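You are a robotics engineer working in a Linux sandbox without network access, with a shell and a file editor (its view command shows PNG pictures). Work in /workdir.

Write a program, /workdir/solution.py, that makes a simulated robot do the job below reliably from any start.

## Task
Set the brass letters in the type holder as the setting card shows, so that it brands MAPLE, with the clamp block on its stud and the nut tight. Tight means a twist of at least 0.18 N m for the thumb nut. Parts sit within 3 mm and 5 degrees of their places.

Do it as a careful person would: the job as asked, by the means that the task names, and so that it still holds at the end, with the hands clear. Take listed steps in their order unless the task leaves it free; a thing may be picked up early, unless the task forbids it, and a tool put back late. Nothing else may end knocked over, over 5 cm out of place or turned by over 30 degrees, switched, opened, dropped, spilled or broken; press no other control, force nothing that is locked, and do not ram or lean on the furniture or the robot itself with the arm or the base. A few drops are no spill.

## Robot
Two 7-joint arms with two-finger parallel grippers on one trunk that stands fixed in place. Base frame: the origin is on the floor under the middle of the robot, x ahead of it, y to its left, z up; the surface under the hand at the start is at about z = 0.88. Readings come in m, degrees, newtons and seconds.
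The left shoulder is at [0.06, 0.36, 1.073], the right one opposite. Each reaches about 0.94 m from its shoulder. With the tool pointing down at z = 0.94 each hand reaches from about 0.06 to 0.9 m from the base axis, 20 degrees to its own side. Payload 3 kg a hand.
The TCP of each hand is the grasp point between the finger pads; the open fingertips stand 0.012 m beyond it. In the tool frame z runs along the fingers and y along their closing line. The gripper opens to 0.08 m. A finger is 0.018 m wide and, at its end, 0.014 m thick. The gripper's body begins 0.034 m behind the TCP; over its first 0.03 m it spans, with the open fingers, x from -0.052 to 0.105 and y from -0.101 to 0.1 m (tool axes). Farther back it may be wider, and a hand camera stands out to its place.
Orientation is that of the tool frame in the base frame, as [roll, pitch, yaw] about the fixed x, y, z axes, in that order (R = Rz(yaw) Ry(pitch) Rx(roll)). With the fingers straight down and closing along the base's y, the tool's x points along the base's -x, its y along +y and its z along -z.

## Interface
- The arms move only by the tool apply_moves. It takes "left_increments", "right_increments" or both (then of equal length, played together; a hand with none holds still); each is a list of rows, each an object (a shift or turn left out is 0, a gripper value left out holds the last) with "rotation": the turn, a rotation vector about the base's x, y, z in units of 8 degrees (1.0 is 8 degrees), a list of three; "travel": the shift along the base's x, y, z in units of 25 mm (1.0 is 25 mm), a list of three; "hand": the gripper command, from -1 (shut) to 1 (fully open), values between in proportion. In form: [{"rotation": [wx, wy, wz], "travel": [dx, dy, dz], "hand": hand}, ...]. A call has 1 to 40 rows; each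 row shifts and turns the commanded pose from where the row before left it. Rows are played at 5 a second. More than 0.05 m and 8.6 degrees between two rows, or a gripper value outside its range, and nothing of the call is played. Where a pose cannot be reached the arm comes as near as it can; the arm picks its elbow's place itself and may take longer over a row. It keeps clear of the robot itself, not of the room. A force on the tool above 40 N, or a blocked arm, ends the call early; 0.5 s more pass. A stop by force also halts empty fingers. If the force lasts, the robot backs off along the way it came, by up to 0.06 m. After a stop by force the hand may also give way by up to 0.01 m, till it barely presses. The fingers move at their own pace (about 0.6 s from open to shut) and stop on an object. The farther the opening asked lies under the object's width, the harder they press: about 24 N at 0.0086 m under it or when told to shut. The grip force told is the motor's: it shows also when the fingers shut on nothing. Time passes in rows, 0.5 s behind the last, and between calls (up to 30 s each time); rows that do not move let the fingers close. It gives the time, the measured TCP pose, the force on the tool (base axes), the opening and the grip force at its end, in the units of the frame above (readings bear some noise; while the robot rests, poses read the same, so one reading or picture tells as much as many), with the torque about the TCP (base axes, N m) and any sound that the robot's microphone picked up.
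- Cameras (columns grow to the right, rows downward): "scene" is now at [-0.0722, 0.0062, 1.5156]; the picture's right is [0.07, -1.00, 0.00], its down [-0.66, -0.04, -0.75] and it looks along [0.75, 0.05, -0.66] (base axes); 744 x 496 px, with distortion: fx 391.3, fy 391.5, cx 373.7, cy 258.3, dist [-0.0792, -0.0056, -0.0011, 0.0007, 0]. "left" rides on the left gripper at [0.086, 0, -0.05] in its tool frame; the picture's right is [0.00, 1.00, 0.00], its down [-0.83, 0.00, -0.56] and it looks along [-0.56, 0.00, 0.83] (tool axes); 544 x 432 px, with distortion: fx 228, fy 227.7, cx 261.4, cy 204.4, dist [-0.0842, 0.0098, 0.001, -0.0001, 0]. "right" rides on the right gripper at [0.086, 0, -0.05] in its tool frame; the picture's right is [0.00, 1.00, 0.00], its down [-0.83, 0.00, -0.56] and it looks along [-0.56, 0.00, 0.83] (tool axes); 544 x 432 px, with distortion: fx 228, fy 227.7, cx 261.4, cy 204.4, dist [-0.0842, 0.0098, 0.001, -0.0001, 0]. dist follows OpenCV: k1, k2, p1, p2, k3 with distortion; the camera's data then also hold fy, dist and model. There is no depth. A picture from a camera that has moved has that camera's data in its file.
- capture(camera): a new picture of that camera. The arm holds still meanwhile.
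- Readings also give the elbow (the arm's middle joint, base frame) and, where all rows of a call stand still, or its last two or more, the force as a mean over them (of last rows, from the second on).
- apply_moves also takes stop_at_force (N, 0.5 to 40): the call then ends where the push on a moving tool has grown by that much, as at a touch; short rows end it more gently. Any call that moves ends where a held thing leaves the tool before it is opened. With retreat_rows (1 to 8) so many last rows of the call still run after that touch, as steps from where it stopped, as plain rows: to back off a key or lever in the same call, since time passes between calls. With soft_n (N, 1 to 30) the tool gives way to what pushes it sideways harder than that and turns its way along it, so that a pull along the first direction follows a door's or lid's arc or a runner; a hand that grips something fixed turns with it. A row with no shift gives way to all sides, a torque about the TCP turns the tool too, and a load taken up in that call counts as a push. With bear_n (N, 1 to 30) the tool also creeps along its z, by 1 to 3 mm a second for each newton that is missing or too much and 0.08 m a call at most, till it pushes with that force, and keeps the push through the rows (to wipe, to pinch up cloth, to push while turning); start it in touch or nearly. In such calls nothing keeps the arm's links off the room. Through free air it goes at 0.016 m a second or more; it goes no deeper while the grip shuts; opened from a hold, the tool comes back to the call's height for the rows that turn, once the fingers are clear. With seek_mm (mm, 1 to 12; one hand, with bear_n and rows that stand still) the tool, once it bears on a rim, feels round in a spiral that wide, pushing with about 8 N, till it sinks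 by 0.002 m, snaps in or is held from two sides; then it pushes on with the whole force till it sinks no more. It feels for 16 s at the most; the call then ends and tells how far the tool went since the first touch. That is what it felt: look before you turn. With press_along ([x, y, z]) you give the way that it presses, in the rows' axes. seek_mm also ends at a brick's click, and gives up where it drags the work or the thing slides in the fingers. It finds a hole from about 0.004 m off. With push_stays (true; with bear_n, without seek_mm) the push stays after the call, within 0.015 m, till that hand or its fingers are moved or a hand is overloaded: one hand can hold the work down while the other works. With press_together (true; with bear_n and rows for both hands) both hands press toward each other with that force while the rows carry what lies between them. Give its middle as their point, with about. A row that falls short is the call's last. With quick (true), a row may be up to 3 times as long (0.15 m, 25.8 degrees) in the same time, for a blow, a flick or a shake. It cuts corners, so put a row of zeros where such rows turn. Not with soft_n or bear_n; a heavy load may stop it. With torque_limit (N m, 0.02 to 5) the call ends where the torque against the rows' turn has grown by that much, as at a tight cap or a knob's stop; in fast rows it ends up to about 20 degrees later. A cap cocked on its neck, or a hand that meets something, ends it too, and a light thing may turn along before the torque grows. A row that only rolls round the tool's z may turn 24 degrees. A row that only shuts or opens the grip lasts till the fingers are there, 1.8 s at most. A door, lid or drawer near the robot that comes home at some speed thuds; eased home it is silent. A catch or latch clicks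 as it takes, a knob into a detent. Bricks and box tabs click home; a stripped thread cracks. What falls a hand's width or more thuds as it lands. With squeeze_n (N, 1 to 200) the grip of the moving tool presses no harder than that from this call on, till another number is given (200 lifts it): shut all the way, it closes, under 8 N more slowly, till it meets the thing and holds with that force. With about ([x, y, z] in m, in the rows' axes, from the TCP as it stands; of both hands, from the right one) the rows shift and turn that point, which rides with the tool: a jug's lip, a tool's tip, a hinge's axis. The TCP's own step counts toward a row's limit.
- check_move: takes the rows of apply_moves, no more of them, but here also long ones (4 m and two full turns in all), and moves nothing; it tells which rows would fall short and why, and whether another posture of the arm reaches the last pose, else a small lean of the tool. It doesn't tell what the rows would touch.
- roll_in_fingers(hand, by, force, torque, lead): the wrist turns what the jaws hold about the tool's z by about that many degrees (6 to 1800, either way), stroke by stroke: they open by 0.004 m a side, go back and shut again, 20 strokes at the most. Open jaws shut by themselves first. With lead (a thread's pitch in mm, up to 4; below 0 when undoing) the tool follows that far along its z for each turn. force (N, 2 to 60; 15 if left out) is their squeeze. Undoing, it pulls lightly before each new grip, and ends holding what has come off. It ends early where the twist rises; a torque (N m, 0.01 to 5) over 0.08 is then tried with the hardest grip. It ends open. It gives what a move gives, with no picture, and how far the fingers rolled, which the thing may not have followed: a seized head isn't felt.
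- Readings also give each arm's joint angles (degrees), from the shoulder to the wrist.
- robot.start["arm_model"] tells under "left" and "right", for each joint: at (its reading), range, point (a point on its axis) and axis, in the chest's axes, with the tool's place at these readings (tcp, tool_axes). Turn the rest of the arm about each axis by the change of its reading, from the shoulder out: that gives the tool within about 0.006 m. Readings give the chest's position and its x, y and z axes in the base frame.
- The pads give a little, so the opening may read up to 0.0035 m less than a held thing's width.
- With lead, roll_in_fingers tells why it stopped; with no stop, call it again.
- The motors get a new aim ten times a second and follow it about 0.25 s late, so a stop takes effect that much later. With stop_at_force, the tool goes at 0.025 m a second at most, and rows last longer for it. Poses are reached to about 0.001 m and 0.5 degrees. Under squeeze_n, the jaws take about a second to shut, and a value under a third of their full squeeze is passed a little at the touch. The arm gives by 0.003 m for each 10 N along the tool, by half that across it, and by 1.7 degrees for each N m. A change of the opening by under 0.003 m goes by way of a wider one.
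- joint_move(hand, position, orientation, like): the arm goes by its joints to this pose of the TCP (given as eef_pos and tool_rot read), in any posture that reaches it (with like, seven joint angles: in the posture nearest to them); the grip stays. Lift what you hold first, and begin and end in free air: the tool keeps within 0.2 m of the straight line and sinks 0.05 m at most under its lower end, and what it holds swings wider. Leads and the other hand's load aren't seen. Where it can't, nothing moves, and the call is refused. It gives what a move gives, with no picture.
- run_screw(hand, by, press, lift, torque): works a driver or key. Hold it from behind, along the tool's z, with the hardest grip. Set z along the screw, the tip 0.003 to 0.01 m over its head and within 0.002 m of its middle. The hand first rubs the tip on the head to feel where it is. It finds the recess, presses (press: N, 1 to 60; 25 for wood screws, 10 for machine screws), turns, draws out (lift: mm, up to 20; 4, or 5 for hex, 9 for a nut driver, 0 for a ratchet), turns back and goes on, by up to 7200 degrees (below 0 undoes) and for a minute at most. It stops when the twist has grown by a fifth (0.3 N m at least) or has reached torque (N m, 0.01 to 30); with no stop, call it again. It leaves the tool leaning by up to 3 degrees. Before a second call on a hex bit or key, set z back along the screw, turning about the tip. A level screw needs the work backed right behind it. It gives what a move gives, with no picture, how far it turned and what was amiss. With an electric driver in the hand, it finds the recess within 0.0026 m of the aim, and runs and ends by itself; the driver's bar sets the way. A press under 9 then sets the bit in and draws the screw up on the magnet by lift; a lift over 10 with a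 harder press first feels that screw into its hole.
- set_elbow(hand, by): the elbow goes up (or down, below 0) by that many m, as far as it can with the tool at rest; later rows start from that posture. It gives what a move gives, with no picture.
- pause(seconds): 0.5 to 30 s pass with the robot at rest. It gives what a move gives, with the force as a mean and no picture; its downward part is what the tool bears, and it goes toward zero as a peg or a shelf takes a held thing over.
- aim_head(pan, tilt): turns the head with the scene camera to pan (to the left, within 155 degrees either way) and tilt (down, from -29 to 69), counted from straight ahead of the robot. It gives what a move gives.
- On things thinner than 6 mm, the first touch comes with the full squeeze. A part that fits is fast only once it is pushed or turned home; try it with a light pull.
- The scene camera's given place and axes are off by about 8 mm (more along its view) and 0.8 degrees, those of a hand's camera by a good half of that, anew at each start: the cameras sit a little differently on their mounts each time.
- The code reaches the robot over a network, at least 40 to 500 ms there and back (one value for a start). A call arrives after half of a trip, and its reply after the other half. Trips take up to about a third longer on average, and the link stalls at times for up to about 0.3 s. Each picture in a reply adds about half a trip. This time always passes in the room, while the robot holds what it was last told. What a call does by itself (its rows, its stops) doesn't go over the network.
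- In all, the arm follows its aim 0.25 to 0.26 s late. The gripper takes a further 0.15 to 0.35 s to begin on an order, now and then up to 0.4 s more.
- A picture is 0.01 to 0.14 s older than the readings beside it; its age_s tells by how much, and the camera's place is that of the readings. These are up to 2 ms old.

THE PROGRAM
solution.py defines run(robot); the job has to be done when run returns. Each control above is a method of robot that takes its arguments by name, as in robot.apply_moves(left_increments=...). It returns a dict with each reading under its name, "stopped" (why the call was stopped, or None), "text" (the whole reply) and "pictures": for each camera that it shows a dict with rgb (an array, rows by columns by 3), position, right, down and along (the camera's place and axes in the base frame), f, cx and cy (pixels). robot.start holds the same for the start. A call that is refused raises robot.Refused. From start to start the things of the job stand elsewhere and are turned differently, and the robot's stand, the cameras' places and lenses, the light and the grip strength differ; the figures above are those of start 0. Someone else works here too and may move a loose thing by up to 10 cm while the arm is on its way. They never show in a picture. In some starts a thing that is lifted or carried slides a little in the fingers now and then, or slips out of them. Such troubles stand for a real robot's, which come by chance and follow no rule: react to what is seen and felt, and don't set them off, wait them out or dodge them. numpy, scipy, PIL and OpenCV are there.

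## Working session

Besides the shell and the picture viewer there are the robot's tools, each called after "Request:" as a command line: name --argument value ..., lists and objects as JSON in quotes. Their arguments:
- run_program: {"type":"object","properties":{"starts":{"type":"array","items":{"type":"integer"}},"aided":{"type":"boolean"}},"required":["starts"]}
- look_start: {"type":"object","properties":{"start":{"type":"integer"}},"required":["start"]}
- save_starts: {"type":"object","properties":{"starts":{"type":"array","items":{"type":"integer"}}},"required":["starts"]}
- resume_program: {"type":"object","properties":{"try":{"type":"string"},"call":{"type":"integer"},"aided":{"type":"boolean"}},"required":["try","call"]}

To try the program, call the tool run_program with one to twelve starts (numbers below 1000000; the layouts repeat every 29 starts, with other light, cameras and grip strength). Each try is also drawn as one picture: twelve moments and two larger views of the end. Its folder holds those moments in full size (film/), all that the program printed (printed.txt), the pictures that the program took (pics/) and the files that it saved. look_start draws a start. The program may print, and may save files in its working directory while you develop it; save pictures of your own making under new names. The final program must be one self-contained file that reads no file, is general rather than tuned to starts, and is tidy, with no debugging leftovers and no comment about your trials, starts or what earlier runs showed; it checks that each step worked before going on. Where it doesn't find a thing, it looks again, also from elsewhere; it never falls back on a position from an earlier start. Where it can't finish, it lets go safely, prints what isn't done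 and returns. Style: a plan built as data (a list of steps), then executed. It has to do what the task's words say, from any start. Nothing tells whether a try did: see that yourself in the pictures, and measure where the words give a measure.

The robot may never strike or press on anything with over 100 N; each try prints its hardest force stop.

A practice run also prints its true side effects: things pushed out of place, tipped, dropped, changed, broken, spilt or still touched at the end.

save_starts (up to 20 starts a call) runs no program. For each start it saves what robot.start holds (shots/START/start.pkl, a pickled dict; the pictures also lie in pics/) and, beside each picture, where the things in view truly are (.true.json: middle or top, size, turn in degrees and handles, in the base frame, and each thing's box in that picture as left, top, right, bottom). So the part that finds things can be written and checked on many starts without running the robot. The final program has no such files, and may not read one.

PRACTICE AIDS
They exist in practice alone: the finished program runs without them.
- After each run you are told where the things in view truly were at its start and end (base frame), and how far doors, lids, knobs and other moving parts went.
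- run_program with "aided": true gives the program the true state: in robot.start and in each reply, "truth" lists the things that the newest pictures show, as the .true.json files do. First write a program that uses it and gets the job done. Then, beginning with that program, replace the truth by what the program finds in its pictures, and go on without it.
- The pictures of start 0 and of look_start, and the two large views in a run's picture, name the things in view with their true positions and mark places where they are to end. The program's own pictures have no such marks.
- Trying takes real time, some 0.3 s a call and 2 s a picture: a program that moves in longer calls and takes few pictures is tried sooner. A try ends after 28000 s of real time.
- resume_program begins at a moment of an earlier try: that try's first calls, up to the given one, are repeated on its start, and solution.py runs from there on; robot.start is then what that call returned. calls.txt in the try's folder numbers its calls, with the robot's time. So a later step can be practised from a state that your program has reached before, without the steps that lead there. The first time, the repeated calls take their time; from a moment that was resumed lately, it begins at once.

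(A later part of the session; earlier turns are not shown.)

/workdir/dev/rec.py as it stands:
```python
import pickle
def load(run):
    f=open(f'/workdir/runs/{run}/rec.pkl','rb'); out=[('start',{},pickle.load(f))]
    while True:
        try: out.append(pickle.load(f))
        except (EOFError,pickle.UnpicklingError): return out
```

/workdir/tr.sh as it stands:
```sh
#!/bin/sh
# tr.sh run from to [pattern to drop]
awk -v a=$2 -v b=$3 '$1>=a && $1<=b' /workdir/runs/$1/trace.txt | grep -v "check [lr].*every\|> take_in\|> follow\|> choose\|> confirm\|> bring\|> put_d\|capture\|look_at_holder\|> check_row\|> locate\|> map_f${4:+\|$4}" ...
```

Request:
run_program --starts '[1,3,4,5,8,11,12,13]' --aided true

```text
start 1: the program ran to its end; ended at 806 s after 283 calls; force stops 0; side effects: none; picture: runs/014_start1/film.png
truly, at the start (base frame, m): letter e type middle [0.646, -0.201, 0.893], turned 91.0 degrees; letter l type middle [0.597, -0.236, 0.893], turned 90.0 degrees; letter p type middle [0.701, -0.063, 0.901], turned -130.0 degrees; letter a type middle [0.656, -0.277, 0.893], turned -26.0 degrees; letter m type middle [0.672, -0.115, 0.893], turned -45.0 degrees; clamp block middle [0.539, -0.082, 0.886], turned 76.0 degrees; thumb nut middle [0.54, -0.18, 0.887], turned -84.0 degrees; vice jaw middle [0.54, -0.4, 0.95], slid to 0.0 (shut 0.0, open 0.08); vice screw bar middle [0.465, -0.4, 0.926], turned to 0.0 degrees (shut 0.0, open 200.0); setting card middle [0.698, 0.168, 0.922], turned -70.0 degrees; letter h type middle [0.72, -0.019, 0.901], turned -92.0 degrees; type holder middle [0.605, -0.08, 0.903], turned -90.0 degrees; bare ash butter board middle [0.865, 0.145, 0.886], turned 0.0 degrees; type board middle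 [0.72, -0.115, 0.884], turned -90.0 degrees; letter s type middle [0.72, -0.163, 0.901], turned -88.0 degrees
truly, at the end (base frame, m): letter e type middle [0.605, -0.016, 0.915], turned -90.0 degrees; letter l type middle [0.605, -0.031, 0.915], turned -90.0 degrees; letter p type middle [0.605, -0.047, 0.915], turned -90.0 degrees; letter a type middle [0.605, -0.066, 0.915], turned -90.0 degrees; letter m type middle [0.605, -0.087, 0.915], turned -90.0 degrees; clamp block middle [0.605, -0.125, 0.908], turned -90.0 degrees; thumb nut middle [0.605, -0.134, 0.921], turned -98.0 degrees; vice screw bar middle [0.465, -0.4, 0.926], turned to 0.0 degrees (shut 0.0, open 200.0); vice jaw middle [0.54, -0.4, 0.95], slid to 0.0 (shut 0.0, open 0.08)
truly, parts that move: vice jaw slides from 0 (shut) to 80 (open) mm: 0 at the start, 0 to 0 on the way, 0 at the end; vice screw bar turns from 0 (shut) to 200 (open) degrees: 0 at the start, 0 to 0 on the way, 0 at the end; bench scale tare button slides from 0 (shut) to 2 (open) mm: -0 at the start, -0 to -0 on the way, -0 at the end; wax drawer slides from 0 (shut) to 330 (open) mm: 0 at the start, 0 to 0 on the way, 0 at the end; abrasives drawer slides from 0 (shut) to 330 (open) mm: 0 at the start, 0 to 0 on the way, 0 at the end; dial turns from 0 (shut) to 355 (open) degrees: 0 at the start, 0 to 0 on the way, 0 at the end
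Hitch: the A is not where it was.
Hitch: the clamp has left the fingers.
clamp 0.7691359086470171 [ 0.04435127 -0.00111132  0.022     ]
Done.
last seen E[1,0,0] L[0,0,0] P[0,0,0] A[0,0,0] M[0,0,0] clamp[1,0,0] nut[1,0,0]
calls 283 clock 805 cpu 91

start 3: the program ran to its end; ended at 717 s after 278 calls; force stops 0; side effects: none; picture: runs/014_start3/film.png
truly, at the start (base frame, m): letter e type middle [0.67, 0.007, 0.893], turned 141.0 degrees; letter l type middle [0.768, -0.172, 0.893], turned 47.0 degrees; letter p type middle [0.601, 0.172, 0.893], turned -137.0 degrees; letter a type middle [0.736, 0.028, 0.901], turned -115.0 degrees; letter m type middle [0.669, 0.136, 0.893], turned 57.0 degrees; clamp block middle [0.558, -0.156, 0.886], turned 96.0 degrees; thumb nut middle [0.642, -0.097, 0.887], turned -1.0 degrees; vice jaw middle [0.54, -0.3, 0.95], slid to 0.0 (shut 0.0, open 0.08); vice screw bar middle [0.465, -0.3, 0.926], turned to 0.0 degrees (shut 0.0, open 200.0); setting card middle [0.698, 0.245, 0.922], turned -92.0 degrees; type holder middle [0.605, 0.02, 0.903], turned -90.0 degrees; letter s type middle [0.72, -0.063, 0.901], turned -88.0 degrees; type board middle [0.72, -0.015, 0.884], turned -90.0 degrees; letter h type middle [0.72, 0.081, 0.901], turned -92.0 degrees; bare ash butter board middle [0.865, 0.245, 0.886], turned 0.0 degrees; bench scale tare button middle [0.834, -0.155, 0.899], slid to -0.0 (shut 0.0, open 0.002)
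truly, at the end (base frame, m): letter e type middle [0.606, 0.085, 0.915], turned -90.0 degrees; letter l type middle [0.605, 0.069, 0.915], turned -90.0 degrees; letter p type middle [0.605, 0.053, 0.915], turned -90.0 degrees; letter a type middle [0.605, 0.035, 0.915], turned -90.0 degrees; letter m type middle [0.605, 0.013, 0.915], turned -90.0 degrees; clamp block middle [0.605, -0.023, 0.908], turned -90.0 degrees; thumb nut middle [0.605, -0.033, 0.921], turned -12.0 degrees; vice screw bar middle [0.465, -0.3, 0.926], turned to 0.0 degrees (shut 0.0, open 200.0); vice jaw middle [0.54, -0.3, 0.95], slid to 0.0 (shut 0.0, open 0.08)
truly, parts that move: vice jaw slides from 0 (shut) to 80 (open) mm: 0 at the start, 0 to 0 on the way, 0 at the end; vice screw bar turns from 0 (shut) to 200 (open) degrees: 0 at the start, 0 to 0 on the way, 0 at the end; bench scale tare button slides from 0 (shut) to 2 (open) mm: -0 at the start, -0 to -0 on the way, -0 at the end; wax drawer slides from 0 (shut) to 330 (open) mm: 0 at the start, 0 to 0 on the way, 0 at the end; abrasives drawer slides from 0 (shut) to 330 (open) mm: 0 at the start, 0 to 0 on the way, 0 at the end; dial turns from 0 (shut) to 355 (open) degrees: 0 at the start, 0 to 0 on the way, 0 at the end
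Hitch: the M has left the fingers.
clamp 0.7555869190963274 [ 0.04342071 -0.00060298  0.022     ]
Done.
last seen E[1,1,0] L[1,0,0] P[1,0,0] A[0,0,0] M[1,0,0] clamp[0,0,0] nut[1,0,0]
calls 278 clock 717 cpu 84

start 4: the program ran to its end; ended at 906 s after 346 calls; force stops 0; side effects: type m on the floor; picture: runs/014_start4/film.png
truly, at the start (base frame, m): letter e type middle [0.825, -0.031, 0.891], turned -93.0 degrees; letter l type middle [0.811, 0.209, 0.893], turned 95.0 degrees; letter p type middle [0.82, 0.13, 0.893], turned 62.0 degrees; letter a type middle [0.613, -0.108, 0.893], turned 129.0 degrees; letter m type middle [0.711, -0.044, 0.891], turned 178.0 degrees; clamp block middle [0.673, -0.164, 0.886], turned 178.0 degrees; thumb nut middle [0.717, 0.018, 0.887], turned 1.0 degrees; vice jaw middle [0.59, -0.3, 0.95], slid to 0.0 (shut 0.0, open 0.08); vice screw bar middle [0.515, -0.3, 0.926], turned to 0.0 degrees (shut 0.0, open 200.0); setting card middle [0.674, 0.245, 0.922], turned -88.0 degrees; letter s type middle [0.77, -0.063, 0.901], turned -88.0 degrees; type holder middle [0.655, 0.02, 0.903], turned -90.0 degrees; pasteboard care card middle [0.855, -0.3, 0.88], turned -86.0 degrees; type board middle [0.77, -0.015, 0.884], turned -90.0 degrees; bench scale tare button middle [0.884, -0.155, 0.899], slid to -0.0 (shut 0.0, open 0.002); letter h type middle [0.77, 0.081, 0.901], turned -92.0 degrees
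truly, at the end (base frame, m): letter e type middle [0.825, -0.031, 0.891], turned -93.0 degrees; letter l type middle [0.811, 0.209, 0.893], turned 95.0 degrees; letter p type middle [0.82, 0.13, 0.893], turned 62.0 degrees; letter a type middle [0.613, -0.108, 0.893], turned 129.0 degrees; letter m type middle [0.524, -1.236, 0.011], turned -85.0 degrees; clamp block middle [0.673, -0.164, 0.886], turned 178.0 degrees; thumb nut middle [0.717, 0.018, 0.887], turned 1.0 degrees; type holder middle [0.655, 0.02, 0.903], turned -90.0 degrees; letter s type middle [0.77, -0.063, 0.901], turned -88.0 degrees; type board middle [0.77, -0.015, 0.884], turned -90.0 degrees; letter h type middle [0.77, 0.081, 0.901], turned -92.0 degrees; setting card middle [0.674, 0.245, 0.922], turned -88.0 degrees; bench scale tare button middle [0.884, -0.155, 0.899], slid to -0.0 (shut 0.0, open 0.002); vice jaw middle [0.59, -0.3, 0.95], slid to 0.0 (shut 0.0, open 0.08); wax drawer middle [0.766, -0.127, 0.723], slid to 0.0 (shut 0.0, open 0.33); bench scale middle [0.97, -0.1, 0.889], turned -90.0 degrees
truly, parts that move: vice jaw slides from 0 (shut) to 80 (open) mm: 0 at the start, 0 to 0 on the way, 0 at the end; vice screw bar turns from 0 (shut) to 200 (open) degrees: 0 at the start, 0 to 0 on the way, 0 at the end; bench scale tare button slides from 0 (shut) to 2 (open) mm: -0 at the start, -0 to -0 on the way, -0 at the end; abrasives drawer slides from 0 (shut) to 330 (open) mm: 0 at the start, 0 to 0 on the way, 0 at the end; wax drawer slides from 0 (shut) to 330 (open) mm: 0 at the start, 0 to 0 on the way, 0 at the end; ink pad lid turns from 0 (shut) to 180 (open) degrees: 180 at the start, 180 to 180 on the way, 180 at the end; dial turns from 0 (shut) to 355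 (open) degrees: 0 at the start, 0 to 0 on the way, 0 at the end
Hitch: the block has left the fingers.
Hitch: the E is not to be found.
Hitch: the E is not to be found.
Hitch: the E is not to be found.
Hitch: the E is not to be found.
Hitch: the left arm stopped: a pose was out of reach.
Hitch: the left arm stopped: a pose was out of reach.
Hitch: the left arm stopped: a pose was out of reach.
Hitch: the left arm stopped: a pose was out of reach.
Hitch: the left arm stopped: a pose was out of reach.
Not done: set the letter E; set the letter L; set the letter P; set the letter A; set the letter M; put the clamp block on its stud; start the nut on the stud; tighten the nut.
last seen E[116,170,-22] L[-140,156,-22] P[-77,165,-22] A[142,-42,-22] M[1249,-131,-902] clamp[140,18,-22] nut[-51,62,-34]
calls 346 clock 905 cpu 241

start 5: the program ran to its end; ended at 823 s after 284 calls; force stops 0; side effects: none; picture: runs/014_start5/film.png
truly, at the start (base frame, m): letter e type middle [0.575, 0.015, 0.893], turned -103.0 degrees; letter l type middle [0.661, 0.049, 0.893], turned -121.0 degrees; letter p type middle [0.493, 0.137, 0.893], turned 124.0 degrees; letter a type middle [0.634, -0.174, 0.901], turned 89.0 degrees; letter m type middle [0.634, -0.006, 0.901], turned -144.0 degrees; clamp block middle [0.463, -0.147, 0.886], turned -113.0 degrees; thumb nut middle [0.517, -0.165, 0.887], turned 143.0 degrees; setting card middle [0.557, 0.262, 0.922], turned -92.0 degrees; vice jaw middle [0.44, -0.3, 0.95], slid to 0.0 (shut 0.0, open 0.08); bare ash butter board middle [0.765, 0.245, 0.886], turned 0.0 degrees; letter h type middle [0.62, 0.081, 0.901], turned -92.0 degrees; vice screw bar middle [0.365, -0.3, 0.926], turned to 0.0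 degrees (shut 0.0, open 200.0); finished stirring paddle middle [0.83, 0.129, 0.886], turned 0.0 degrees; type board middle [0.62, -0.015, 0.884], turned -90.0 degrees; type holder middle [0.505, 0.02, 0.903], turned -90.0 degrees; finished pan turner middle [0.83, 0.059, 0.886], turned -1.0 degrees
truly, at the end (base frame, m): letter e type middle [0.505, 0.085, 0.915], turned -91.0 degrees; letter l type middle [0.505, 0.069, 0.915], turned -91.0 degrees; letter p type middle [0.505, 0.053, 0.915], turned -91.0 degrees; letter a type middle [0.504, 0.035, 0.915], turned -91.0 degrees; letter m type middle [0.504, 0.013, 0.915], turned -91.0 degrees; clamp block middle [0.504, -0.023, 0.908], turned -91.0 degrees; thumb nut middle [0.504, -0.033, 0.921], turned -14.0 degrees; vice screw bar middle [0.365, -0.3, 0.926], turned to 0.0 degrees (shut 0.0, open 200.0); vice jaw middle [0.44, -0.3, 0.95], slid to 0.0 (shut 0.0, open 0.08)
truly, parts that move: vice jaw slides from 0 (shut) to 80 (open) mm: 0 at the start, 0 to 0 on the way, 0 at the end; vice screw bar turns from 0 (shut) to 200 (open) degrees: 0 at the start, 0 to 0 on the way, 0 at the end; bench scale tare button slides from 0 (shut) to 2 (open) mm: -0 at the start, -0 to -0 on the way, -0 at the end; wax drawer slides from 0 (shut) to 330 (open) mm: 0 at the start, 0 to 0 on the way, 0 at the end; abrasives drawer slides from 0 (shut) to 330 (open) mm: 0 at the start, 0 to 0 on the way, 0 at the end; dial turns from 0 (shut) to 355 (open) degrees: 0 at the start, 0 to 0 on the way, 0 at the end
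Hitch: the A has left the fingers.
clamp 0.7690071507504112 [ 0.04317716 -0.00046288  0.022     ]
Done.
last seen E[0,0,0] L[1,0,0] P[1,0,0] A[1,0,0] M[1,0,0] clamp[0,1,0] nut[0,1,0]
calls 284 clock 822 cpu 89

start 8: the program ran to its end; ended at 356 s after 136 calls; force stops 0; side effects: none; picture: runs/014_start8/film.png
truly, at the start (base frame, m): letter e type middle [0.765, 0.129, 0.901], turned -109.0 degrees; letter l type middle [0.814, -0.115, 0.893], turned -118.0 degrees; letter p type middle [0.725, 0.069, 0.893], turned -102.0 degrees; letter a type middle [0.787, -0.022, 0.901], turned -157.0 degrees; letter m type middle [0.719, -0.012, 0.893], turned -110.0 degrees; clamp block middle [0.705, -0.111, 0.886], turned -156.0 degrees; thumb nut middle [0.628, -0.129, 0.887], turned -6.0 degrees; vice jaw middle [0.59, -0.3, 0.95], slid to 0.0 (shut 0.0, open 0.08); vice screw bar middle [0.515, -0.3, 0.926], turned to 0.0 degrees (shut 0.0, open 200.0); setting card middle [0.663, 0.236, 0.922], turned -93.0 degrees; type holder middle [0.655, 0.02, 0.903], turned -90.0 degrees; letter s type middle [0.773, -0.072, 0.901], turned -89.0 degrees; pasteboard care card middle [0.855, -0.3, 0.88], turned -86.0 degrees; letter h type middle [0.776, 0.072, 0.901], turned -93.0 degrees; type board middle [0.774, -0.024, 0.884], turned -91.0 degrees; bench scale tare button middle [0.884, -0.155, 0.899], slid to -0.0 (shut 0.0, open 0.002)
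truly, at the end (base frame, m): letter e type middle [0.655, 0.084, 0.915], turned -90.0 degrees; letter l type middle [0.814, -0.115, 0.893], turned -118.0 degrees; letter p type middle [0.725, 0.069, 0.893], turned -102.0 degrees; letter a type middle [0.787, -0.022, 0.901], turned -157.0 degrees; letter m type middle [0.719, -0.012, 0.893], turned -110.0 degrees; clamp block middle [0.705, -0.111, 0.886], turned -156.0 degrees; thumb nut middle [0.628, -0.129, 0.887], turned -6.0 degrees
truly, parts that move: vice jaw slides from 0 (shut) to 80 (open) mm: 0 at the start, 0 to 0 on the way, 0 at the end; vice screw bar turns from 0 (shut) to 200 (open) degrees: 0 at the start, 0 to 0 on the way, 0 at the end; bench scale tare button slides from 0 (shut) to 2 (open) mm: -0 at the start, -0 to -0 on the way, -0 at the end; wax drawer slides from 0 (shut) to 330 (open) mm: 0 at the start, 0 to 0 on the way, 0 at the end; abrasives drawer slides from 0 (shut) to 330 (open) mm: 0 at the start, 0 to 0 on the way, 0 at the end
Hitch: the right arm stopped: a pose was out of reach.
Hitch: the right arm stopped: a pose was out of reach.
Hitch: the right arm stopped: a pose was out of reach.
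Hitch: the right arm stopped: a pose was out of reach.
Hitch: the right arm stopped: a pose was out of reach.
Hitch: the right arm stopped: a pose was out of reach.
Hitch: the right arm stopped: a pose was out of reach.
Hitch: the right arm stopped: a pose was out of reach.
Hitch: the right arm stopped: a pose was out of reach.
Hitch: the right arm stopped: a pose was out of reach.
Hitch: the right arm stopped: a pose was out of reach.
Hitch: the right arm stopped: a pose was out of reach.
Hitch: the right arm stopped: a pose was out of reach.
Hitch: the right arm stopped: a pose was out of reach.
Hitch: the right arm stopped: a pose was out of reach.
Hitch: the right arm stopped: a pose was out of reach.
Hitch: the right arm stopped: a pose was out of reach.
Hitch: the right arm stopped: a pose was out of reach.
Hitch: the right arm stopped: a pose was out of reach.
Hitch: the right arm stopped: a pose was out of reach.
Hitch: the right arm stopped: a pose was out of reach.
Hitch: the right arm stopped: a pose was out of reach.
Hitch: the right arm stopped: a pose was out of reach.
Hitch: the right arm stopped: a pose was out of reach.
Hitch: the right arm stopped: a pose was out of reach.
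Not done: set the letter L; set the letter P; set the letter A; set the letter M; put the clamp block on its stud; start the nut on the stud; tighten the nut.
last seen E[1,0,0] L[184,159,-22] P[-16,70,-22] A[56,132,-14] M[25,64,-22] clamp[87,50,-22] nut[96,-27,-34]
calls 136 clock 356 cpu 104

start 11: the program ran to its end; ended at 252 s after 331 calls; force stops 0; side effects: none; picture: runs/014_start11/film.png
truly, at the start (base frame, m): letter e type middle [0.674, -0.023, 0.893], turned -139.0 degrees; letter l type middle [0.772, -0.011, 0.887], turned 12.0 degrees; letter p type middle [0.631, -0.155, 0.893], turned -52.0 degrees; letter a type middle [0.573, -0.159, 0.893], turned 76.0 degrees; letter m type middle [0.766, 0.023, 0.893], turned -159.0 degrees; clamp block middle [0.6, -0.103, 0.886], turned -36.0 degrees; thumb nut middle [0.664, -0.1, 0.887], turned -166.0 degrees; vice jaw middle [0.54, -0.3, 0.95], slid to 0.0 (shut 0.0, open 0.08); vice screw bar middle [0.465, -0.3, 0.926], turned to 0.0 degrees (shut 0.0, open 200.0); setting card middle [0.626, 0.221, 0.922], turned -97.0 degrees; type holder middle [0.605, 0.02, 0.903], turned -90.0 degrees; pasteboard care card middle [0.805, -0.3, 0.88], turned -86.0 degrees; letter h type middle [0.72, 0.081, 0.901], turned -92.0 degrees; letter s type middle [0.72, -0.063, 0.901], turned -88.0 degrees; bench scale tare button middle [0.834, -0.155, 0.899], slid to -0.0 (shut 0.0, open 0.002); type board middle [0.72, -0.015, 0.884], turned -90.0 degrees
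truly, at the end (base frame, m): letter e type middle [0.605, 0.084, 0.915], turned -90.0 degrees; letter l type middle [0.772, -0.011, 0.887], turned 12.0 degrees; letter p type middle [0.631, -0.155, 0.893], turned -52.0 degrees; letter a type middle [0.573, -0.159, 0.893], turned 76.0 degrees; letter m type middle [0.766, 0.023, 0.893], turned -159.0 degrees; clamp block middle [0.6, -0.103, 0.886], turned -36.0 degrees; thumb nut middle [0.664, -0.1, 0.887], turned -166.0 degrees; letter s type middle [0.72, -0.063, 0.901], turned -88.0 degrees; type board middle [0.72, -0.015, 0.884], turned -90.0 degrees; letter h type middle [0.72, 0.081, 0.901], turned -92.0 degrees; type holder middle [0.605, 0.02, 0.903], turned -90.0 degrees; bench scale tare button middle [0.834, -0.155, 0.899], slid to -0.0 (shut 0.0, open 0.002); bench scale middle [0.92, -0.1, 0.889], turned -90.0 degrees; finished pan turner middle [0.93, 0.06, 0.886], turned -1.0 degrees; finished stirring paddle middle [0.93, 0.129, 0.886], turned 0.0 degrees; setting card middle [0.626, 0.221, 0.922], turned -97.0 degrees
truly, parts that move: vice jaw slides from 0 (shut) to 80 (open) mm: 0 at the start, 0 to 0 on the way, 0 at the end; vice screw bar turns from 0 (shut) to 200 (open) degrees: 0 at the start, 0 to 0 on the way, 0 at the end; bench scale tare button slides from 0 (shut) to 2 (open) mm: -0 at the start, -0 to -0 on the way, -0 at the end; abrasives drawer slides from 0 (shut) to 330 (open) mm: 0 at the start, 0 to 0 on the way, 0 at the end; wax drawer slides from 0 (shut) to 330 (open) mm: 0 at the start, 0 to 0 on the way, 0 at the end
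Hitch: the L is not where it was.
Hitch: the right arm stopped: a pose was out of reach.
Hitch: the type holder is not where it was.
Hitch: the type holder is not where it was.
Hitch: the type holder is not where it was.
Hitch: the right arm stopped: a pose was out of reach.
Hitch: the type holder is not where it was.
Hitch: the type holder is not where it was.
Hitch: the type holder is not where it was.
Hitch: the right arm stopped: a pose was out of reach.
Hitch: the type holder is not where it was.
Hitch: the type holder is not where it was.
Hitch: the type holder is not where it was.
Hitch: the right arm stopped: a pose was out of reach.
Hitch: the type holder is not where it was.
Hitch: the type holder is not where it was.
Hitch: the type holder is not where it was.
Hitch: the right arm stopped: a pose was out of reach.
Hitch: the type holder is not where it was.
Hitch: the type holder is not where it was.
Hitch: the type holder is not where it was.
Hitch: the right arm stopped: a pose was out of reach.
Not done: set the letter L; set the letter P; set the letter A; set the letter M; put the clamp block on its stud; start the nut on the stud; tighten the nut.
last seen E[1,0,0] L[80,167,-22] P[208,26,-22] A[193,-32,-22] M[-10,161,-22] clamp[79,-5,-22] nut[66,59,-34]
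calls 331 clock 252 cpu 68

start 12: the program ran to its end; ended at 786 s after 278 calls; force stops 0; side effects: none; picture: runs/014_start12/film.png
truly, at the start (base frame, m): letter e type middle [0.548, 0.137, 0.893], turned 96.0 degrees; letter l type middle [0.543, -0.168, 0.893], turned -121.0 degrees; letter p type middle [0.57, 0.082, 0.893], turned 138.0 degrees; letter a type middle [0.447, -0.106, 0.893], turned -111.0 degrees; letter m type middle [0.493, -0.093, 0.893], turned 12.0 degrees; clamp block middle [0.48, -0.158, 0.886], turned 149.0 degrees; thumb nut middle [0.437, -0.035, 0.887], turned -158.0 degrees; setting card middle [0.562, 0.261, 0.922], turned -58.0 degrees; vice jaw middle [0.44, -0.3, 0.95], slid to 0.0 (shut 0.0, open 0.08); letter s type middle [0.62, -0.063, 0.901], turned -88.0 degrees; vice screw bar middle [0.365, -0.3, 0.926], turned to 0.0 degrees (shut 0.0, open 200.0); letter h type middle [0.62, 0.081, 0.901], turned -92.0 degrees; bench scale tare button middle [0.734, -0.155, 0.899], slid to -0.0 (shut 0.0, open 0.002); type board middle [0.62, -0.015, 0.884], turned -90.0 degrees; type holder middle [0.505, 0.02, 0.903], turned -90.0 degrees; pasteboard care card middle [0.705, -0.3, 0.88], turned -86.0 degrees
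truly, at the end (base frame, m): letter e type middle [0.506, 0.085, 0.915], turned -90.0 degrees; letter l type middle [0.506, 0.07, 0.915], turned -90.0 degrees; letter p type middle [0.506, 0.054, 0.915], turned -90.0 degrees; letter a type middle [0.506, 0.035, 0.915], turned -90.0 degrees; letter m type middle [0.506, 0.014, 0.915], turned -90.0 degrees; clamp block middle [0.506, -0.023, 0.908], turned -90.0 degrees; thumb nut middle [0.506, -0.033, 0.921], turned 167.0 degrees; vice screw bar middle [0.365, -0.3, 0.926], turned to 0.0 degrees (shut 0.0, open 200.0); vice jaw middle [0.44, -0.3, 0.95], slid to 0.0 (shut 0.0, open 0.08)
truly, parts that move: vice jaw slides from 0 (shut) to 80 (open) mm: 0 at the start, 0 to 0 on the way, 0 at the end; vice screw bar turns from 0 (shut) to 200 (open) degrees: 0 at the start, 0 to 0 on the way, 0 at the end; bench scale tare button slides from 0 (shut) to 2 (open) mm: -0 at the start, -0 to -0 on the way, -0 at the end; wax drawer slides from 0 (shut) to 330 (open) mm: 0 at the start, 0 to 0 on the way, 0 at the end; abrasives drawer slides from 0 (shut) to 330 (open) mm: 0 at the start, 0 to 0 on the way, 0 at the end
Hitch: the L has left the fingers.
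held 233 clamp [-1.   0.   4.9] tilt 11
clamp 0.6720285317332474 [ 0.04326992 -0.00072885  0.022     ]
Done.
last seen E[1,0,0] L[0,0,0] P[0,0,0] A[0,0,0] M[0,0,0] clamp[0,0,0] nut[1,0,0]
calls 278 clock 785 cpu 75

start 13: the program ran to its end; ended at 593 s after 237 calls; force stops 0; side effects: none; picture: runs/014_start13/film.png
truly, at the start (base frame, m): letter e type middle [0.718, -0.01, 0.901], turned -62.0 degrees; letter l type middle [0.702, -0.078, 0.901], turned -179.0 degrees; letter p type middle [0.656, -0.152, 0.893], turned -173.0 degrees; letter a type middle [0.683, -0.227, 0.893], turned -89.0 degrees; letter m type middle [0.67, -0.009, 0.893], turned -89.0 degrees; clamp block middle [0.554, -0.203, 0.886], turned 91.0 degrees; thumb nut middle [0.599, -0.156, 0.887], turned -79.0 degrees; vice jaw middle [0.54, -0.35, 0.95], slid to 0.0 (shut 0.0, open 0.08); vice screw bar middle [0.465, -0.35, 0.926], turned to 0.0 degrees (shut 0.0, open 200.0); setting card middle [0.628, 0.208, 0.922], turned -81.0 degrees; type holder middle [0.605, -0.03, 0.903], turned -90.0 degrees; letter h type middle [0.72, 0.031, 0.901], turned -92.0 degrees; type board middle [0.72, -0.065, 0.884], turned -90.0 degrees; letter s type middle [0.72, -0.113, 0.901], turned -88.0 degrees; bare ash butter board middle [0.865, 0.195, 0.886], turned 0.0 degrees
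truly, at the end (base frame, m): letter e type middle [0.606, 0.035, 0.915], turned -90.0 degrees; letter l type middle [0.606, 0.02, 0.915], turned -90.0 degrees; letter p type middle [0.605, 0.004, 0.915], turned -90.0 degrees; letter a type middle [0.605, -0.015, 0.915], turned -90.0 degrees; letter m type middle [0.605, -0.036, 0.915], turned -90.0 degrees; clamp block middle [0.605, -0.072, 0.908], turned -90.0 degrees; thumb nut middle [0.605, -0.083, 0.921], turned -95.0 degrees; vice screw bar middle [0.465, -0.35, 0.926], turned to 0.0 degrees (shut 0.0, open 200.0); vice jaw middle [0.54, -0.35, 0.95], slid to 0.0 (shut 0.0, open 0.08)
truly, parts that move: vice jaw slides from 0 (shut) to 80 (open) mm: 0 at the start, 0 to 0 on the way, 0 at the end; vice screw bar turns from 0 (shut) to 200 (open) degrees: 0 at the start, 0 to 0 on the way, 0 at the end; bench scale tare button slides from 0 (shut) to 2 (open) mm: -0 at the start, -0 to -0 on the way, -0 at the end; wax drawer slides from 0 (shut) to 330 (open) mm: 0 at the start, 0 to 0 on the way, 0 at the end; abrasives drawer slides from 0 (shut) to 330 (open) mm: 0 at the start, 0 to 0 on the way, 0 at the end
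clamp 0.7259841604331105 [ 0.04341715 -0.00121157  0.022     ]
Done.
last seen E[1,1,0] L[0,1,0] P[0,0,0] A[0,0,0] M[0,0,0] clamp[-1,0,0] nut[1,0,0]
calls 237 clock 593 cpu 71
```

```bash
cd /workdir && g() { W=$4 ./tr.sh $1 $2 $3 'take_in\|< check_row\|< follow\|recover' | cut -d' ' -f1,3-; }; n=$(grep "has left" runs/014_start4/trace.txt | head -1 | awk '{print $1}'); g 014_start4 $((n-8)) $n 200 | tail -7; echo; n=$(grep "out of reach" runs/014_start8/trace.txt | head -1 | awk '{print $1}'); g 014_start8 $((n-9)) $((n+3)) 200; echo;  n=$(grep "out of reach" runs/014_start11/trace.txt | head -1 | awk '{print $1}'); g 014_start11 $((n-5)) $((n+3)) 230; cat > /tmp/j.py <<'E'
import sys; sys.path.insert(0,'dev')
import rec
for a in sys.argv[1:]:
    run,lo,hi=a.split(':'); R=rec.load(run)
    for i in range(int(lo),int(hi)+1):
        n,k,r=R[i]
        if n=='apply_moves':
            h='left' if 'left_increments' in k else 'right'; print(i,h[0],r[h+'_joint angles'],r[h+'_elbow'],r['clock'],[l for l in r['text'].split('\n') if not l.startswith(('left_','right_','chest','head','clock'))])
E
```

```text
 132 apply r 3 [.7044,-.0431,.9214] [-180.0,25.1,178.0] F [-.7,-.8,-1.0] M -.01 w .0339 .0 
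 135 apply r 9 {'f': 4} [.705,-.0432,.9025] [-180.0,25.1,178.0] F [.1,-1.3,.5] M -.02 w .0339 .0 
 136 apply r 3 {'squeeze_n': 40} [.705,-.0433,.9025] [-180.0,25.1,178.0] F [.1,.2,-.4] M -.03 w .0217 30.8 
 138 apply r 5 [.7047,-.0436,.9227] [-180.0,25.1,178.0] F [1.2,.7,-1.4] M .03 w .0217 30.7 
 140 apply r 6 [.7053,-.0437,.9752] [-180.0,25.1,178.0] F [.1,.5,-.1] M .01 w .0217 31.1 
 146 apply r 21 [.764,-.3453,.9166] [179.8,-55.0,100.4] F [.0,-.7,.6] M .0 w .0001 23.8 STOP21 the held thing left the tool; the commanded pose is now th heard: thud,thud
 146 ! put_down the block has left the fingers

 166 apply l 3 {'squeeze_n': 40} [.6546,.082,.9292] [179.9,-.1,90.1] F [.1,.2,-.3] M -.03 w .0343 .0 
 168 apply l 6 [.6544,.0817,.96] [179.9,-.1,90.1] F [.6,-.9,-.1] M .0 w .0343 .0 
 172 apply l 15 [.711,.0521,.9898] [-179.8,-.1,179.8] F [.1,.7,1.3] M -.01 w .0343 .0 
 172 < locate L[.8131,-.1147,.88] -118.1 s0.94/.38
 180 apply l 29 [.2986,.5824,1.1679] [-179.8,-.1,179.8] F [1.0,.0,.2] M .02 w .0343 .0 
 180 < choose <right L[.8131,-.1147,.88] -118.1 s0.94/.38 P[.8119,-.1169,.906] 62 0 o0.034 -> P[.6564,.0673,.928] 90 0 c3.0 seat>
 186 apply r 31 [.7976,-.1265,1.0824] [179.9,.1,-119.6] F [.8,.0,.5] M .04 w .0344 .0 
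 191 apply r 19 [.5864,.0434,1.1207] [179.8,.0,-1.5] F [.3,.4,-.1] M .02 w .0344 .0 
 191 ! check_row the right arm stopped: a pose was out of reach
 193 apply r 4 [.5864,.0434,1.1207] [179.8,-.1,-1.6] F [.5,.6,-1.1] M .01 w .0344 .1 
 193 ! check_row the right arm stopped: a pose was out of reach

 172 check right right hand would fall short: row 2,3 (row 2: the arm is stretched; short by .01 m and 24.0 degrees; another posture of the arm reaches the last pose
 172 check right right hand would fall short: row 2,3,4 (row 2: the arm is stretched; short by .008 m and 21.0 degrees; another posture of the arm reaches the last 
 177 apply r 16 [.7588,-.0069,.9568] [-179.9,-.1,-22.1] F [-.7,.9,-.8] M -.01 w .0273 .0 
 180 apply r 32 [.758,-.0087,1.0562] [-180.0,.0,-22.0] F [-.7,-.4,.4] M -.02 w .0273 .0 
 180 ! examine the right arm stopped: a pose was out of reach
 180 ! locate the right arm stopped: a pose was out of reach
 180 check right right hand would fall short: row 1,2,3,4 (row 1: the arm is stretched; short by .186 m and .0 degrees; no clear posture reaches the last pose fro
 180 check right right hand would fall short: row 1,2,3,4 (row 1: the arm is stretched; short by .175 m and 44.0 degrees; no clear posture reaches the last pose fr
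 180 check right right hand would fall short: row 1,2,3,4 (row 1: the arm is stretched; short by .186 m and 4.0 degrees; no clear posture reaches the last pose fro
```

```bash
cd /workdir && python /tmp/j.py 014_start8:111:116 | cut -c1-150; ./tr.sh 014_start8 109 116 'take_in' | grep -v "^[0-9]* [0-9]* [<>]" | cut -c1-100; grep "check [lr]" runs/014_start8/trace.txt | tail -3 | cut -c1-100; n=$(grep "out of reach" runs/014_start11/trace.txt | head -1 | awk '{print $1}'); python /tmp/j.py 014_start11:$((n-14)):$n | cut -c1-150; python - <<'E'
import sys; sys.path.insert(0,'dev')
import rec
R=rec.load('014_start8'); print({k:[j.get('range') for j in v] if isinstance(v,list) and isinstance(v[0],dict) else (v if k=='range' else '') for k,v in R[0][2]['arm_model']['right'].items()})
E
```

```text
111 r [-2.8, 27.9, 52.0, 84.2, -22.1, 78.6, -128.0] [0.2576, -0.3036, 1.3281] 288.1 ["right joints allow a turn about the tool's z of: [260.0, -90.0]"
109 286 apply r 4 [.5863,.0441,1.1205] [-180.0,.0,-1.7] F [-.4,.2,.5] M .0 w .0273 .1 
109 286 ! check_row the right arm stopped: a pose was out of reach
109 286 ! recover the right arm stopped: a pose was out of reach
111 288 apply r 4 [.5863,.0441,1.1205] [-180.0,.0,-1.7] F [.4,-.3,.4] M .02 w .0273 .1 
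111 288 ! check_row the right arm stopped: a pose was out of reach
111 288 ! recover the right arm stopped: a pose was out of reach
112 288 check right right hand would fall short: row 3,5 (row 3: the arm is stretched; short by .021
113 288 check right right hand would fall short: row 3,5 (row 3: the arm is stretched; short by .018
114 288 check right right hand would fall short: row 3,5 (row 3: the arm is stretched; short by .021
115 288 check right right hand would fall short: row 3,5 (row 3: the arm is stretched; short by .018
130  338    check right every row is in reach
132  345    check right every row is in reach
134  347    check right every row is in reach
65 r [21.9, 34.0, 14.3, 79.3, -10.1, 52.7, 5.5] [0.2781, -0.2494, 1.287] 159.8 ["right joints allow a turn about the tool's z of: [120.0, -230.0]"]
68 r [19.2, 47.1, 10.9, 64.4, -10.8, 39.4, 4.7] [0.3267, -0.2511, 1.2279] 164.9 ["right joints allow a turn about the tool's z of: [130.0, -230.0]"]
71 r [0.0, 46.7, 35.1, 75.6, -4.8, 41.9, -44.3] [0.3371, -0.3145, 1.2408] 172.0 ["right joints allow a turn about the tool's z of: [180.0, -180.0]"]
76 r [20.6, 54.0, 11.8, 53.1, -9.9, 73.6, -127.5] [0.3413, -0.237, 1.1902] 177.2 ["right joints allow a turn about the tool's z of: [260.0, -90.0]"]
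78 r [23.5, 58.3, 10.1, 30.3, -8.5, 91.7, -129.4] [0.3407, -0.2223, 1.1714] 179.5 ['right hand out of reach, approached as far as the arm can: row 5 (
{'at': '', 'range': [[-164.0, 164.0], [-99.0, 99.0], [-164.0, 164.0], [6.0, 174.0], [-164.0, 164.0], [-33.0, 179.0], [-209.0, 119.0]], 'point': '', 'axis': '', 'slides': '', 'tcp': '', 'tool_axes': ''}
```

```bash
cd /workdir && n=$(grep "out of reach" runs/014_start8/trace.txt | head -1 | awk '{print $1}'); python /tmp/j.py 014_start8:$((n-5)):$((n+2)) | cut -c1-420; python /tmp/j.py 014_start11:78:78 | cut -c1-520; grep "check [lr]" runs/014_start8/trace.txt | awk -v n=$n '$1>=n-5 && $1<=n' | cut -c1-200; python - <<'E'
import sys; sys.path.insert(0,'dev')
import rec
R=rec.load('014_start8'); print(R[0][2]['arm_model']['right']); print(R[0][2]['arm_model']['left']['range'])
E
```

```text
67 l [15.2, -59.7, -38.3, 140.2, -32.2, 92.7, -8.4] [-0.159, 0.4739, 1.2846] 179.7 ["left joints allow a turn about the tool's z of: [230.0, -230.0]"]
69 r [10.2, 57.6, 23.9, 29.5, -20.0, 95.0, -38.6] [0.3546, -0.2728, 1.18] 185.9 ['right hand out of reach, approached as far as the arm can: row 24 (row 24: the arm is stretched; short by 0.019 m and 2.0 degrees)', "right joints allow a turn about the tool's z of: [160.0, -170.0]"]
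71 r [-3.6, 28.4, 53.2, 84.2, -22.9, 78.9, -127.8] [0.2569, -0.3046, 1.3285] 190.9 ["right joints allow a turn about the tool's z of: [260.0, -90.0]"]
73 r [-3.6, 28.4, 53.2, 84.2, -22.9, 78.9, -127.8] [0.2569, -0.3046, 1.3285] 193.0 ["right joints allow a turn about the tool's z of: [260.0, -90.0]"]
78 r [23.5, 58.3, 10.1, 30.3, -8.5, 91.7, -129.4] [0.3407, -0.2223, 1.1714] 179.5 ['right hand out of reach, approached as far as the arm can: row 5 (row 5: the arm is stretched; short by 0.025 m and 0.0 degrees)', "right joints allow a turn about the tool's z of: [250.0, -80.0]"]
 68  180    check right every row is in reach
 70  186    check right every row is in reach
{'at': [5.58, -10.68, 5.39, 113.78, 1.03, 76.86, 10.65], 'range': [[-164.0, 164.0], [-99.0, 99.0], [-164.0, 164.0], [6.0, 174.0], [-164.0, 164.0], [-33.0, 179.0], [-209.0, 119.0]], 'point': [[0.06, -0.36, 0.0], [0.06, -0.36, 0.0], [0.0017, -0.3657, 0.3105], [0.0813, -0.3501, 0.3257], [0.4669, -0.2761, 0.3188], [0.4669, -0.2761, 0.3188], [0.5534, -0.2599, 0.2118]], 'axis': [[0.0, 0.0, 1.0], [-0.0972, 0.9953, 0.0], [-0.1845, -0.018, 0.9827], [-0.1887, 0.9819, -0.0174], [0.9571, 0.1799, -0.2273], [-0.1847, 0.9828, 0.0], [0.0, 0.0, -1.0]], 'slides': [False, False, False, False, False, False, False], 'tcp': [0.5534, -0.2599, 0.1118], 'tool_axes': [[-1.0, 0.0002, 0.0], [0.0002, 1.0, 0.0], [0.0, 0.0, -1.0]]}
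[[-164.0, 164.0], [-99.0, 99.0], [-164.0, 164.0], [6.0, 174.0], [-164.0, 164.0], [-33.0, 179.0], [-209.0, 119.0]]
```

```bash
cd /workdir && grep "examine" runs/014_start4/trace.txt | head -6 | cut -c1-130; n=$(grep "> examine block.0.82" runs/014_start4/trace.txt | head -1 | awk '{print $1}'); W=130 ./tr.sh 014_start4 $n $((n+12)) 'take_in' | cut -d' ' -f1,3-|head -8; grep "< take_in" runs/014_start4/trace.txt | awk -v n=$n '$1>n' | head -1 | grep -o "block[^]]*] [^]]*]"; n=$(grep "L is not where" runs/014_start11/trace.txt | head -1 | awk '{print $1}'); grep "choose <\|confirm\|examine" runs/014_start11/trace.txt | awk -v n=$n '$1>n-30 && $1<=n+8' | cut -c1-190
```

```text
 28   60 > examine block[0.7158, -0.0447, 0.88] 88.2 s0.71/0.21 [21.8 18.8 20. ] face=False
 43  121 < examine block[0.712, -0.0437, 0.88] 177.9 s0.77/0.14 [25.  21.4 23.3] face=True
 69  178 > examine block[0.8256, -0.0305, 0.88] -2.2 s0.83/0.28 [25.8 15.2 20. ] face=False
120  334 > examine block[0.8254, -0.03, 0.88] -2.7 s0.79/0.28 [25.3 16.2 20. ] face=False
171  493 > examine block[0.8254, -0.03, 0.88] -2.7 s0.79/0.28 [25.3 16.2 20. ] face=False
222  650 > examine block[0.8252, -0.0302, 0.88] -2.9 s0.79/0.28 [25.3 16.2 20. ] face=False
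 178 > examine block[.8256,-.0305,.88] -2.2 s0.83/.28 [25.8 15.2 20. ] face=False
 184 apply r 6 [.761,.0533,1.0701] [179.8,29.9,-149.5] F [-.5,-.4,.5] M .03 w .0001 24.3 
 190 apply r 10 [.7538,-.1351,1.0191] [179.9,-.3,-162.0] F [.3,-.6,.1] M -.02 w .0001 24.2 
 199 apply r 27 [.3,-.5795,1.1714] [179.8,-.3,-179.8] F [-.3,.0,.4] M .03 w .0001 24.1 
 206 apply l 26 [.7523,.1777,1.0197] [-179.8,.0,164.8] F [-.6,.0,.7] M .0 w .0799 .0 
 215 apply l 26 [.2985,.5819,1.1706] [180.0,.2,179.3] F [.1,.0,.2] M .0 w .0799 .1 
block[0.8256, -0.0305, 0.88] -2.2 s0.83/0.28 [25.8 15.2 20. ]
 29   54 < choose <right E[0.674, -0.0229, 0.88] -138.8 s0.97/0.18 P[0.6725, -0.0242, 0.906] 41 0 o0.034 -> P[0.605, 0.0822, 0.928] 90 0 c0.3 seat>
 31   88 > confirm E[0.674, -0.0229, 0.88] -138.8 s0.97/0.18 view
 31   88 < confirm E[0.6739, -0.0227, 0.88] -140.4 s0.81/0.18
 55  131 < choose <right L[0.7694, -0.0053, 0.88] 7.2 s0.75/0.47 P[0.7702, -0.0112, 0.9079] 97 -15 o0.027 -> P[0.7602, -0.222, 0.9079] 80 -15 c2.6 shift>
 57  141 > confirm L[0.7694, -0.0053, 0.88] 7.2 s0.75/0.47 view
 57  141 ! confirm the L is not where it was
```

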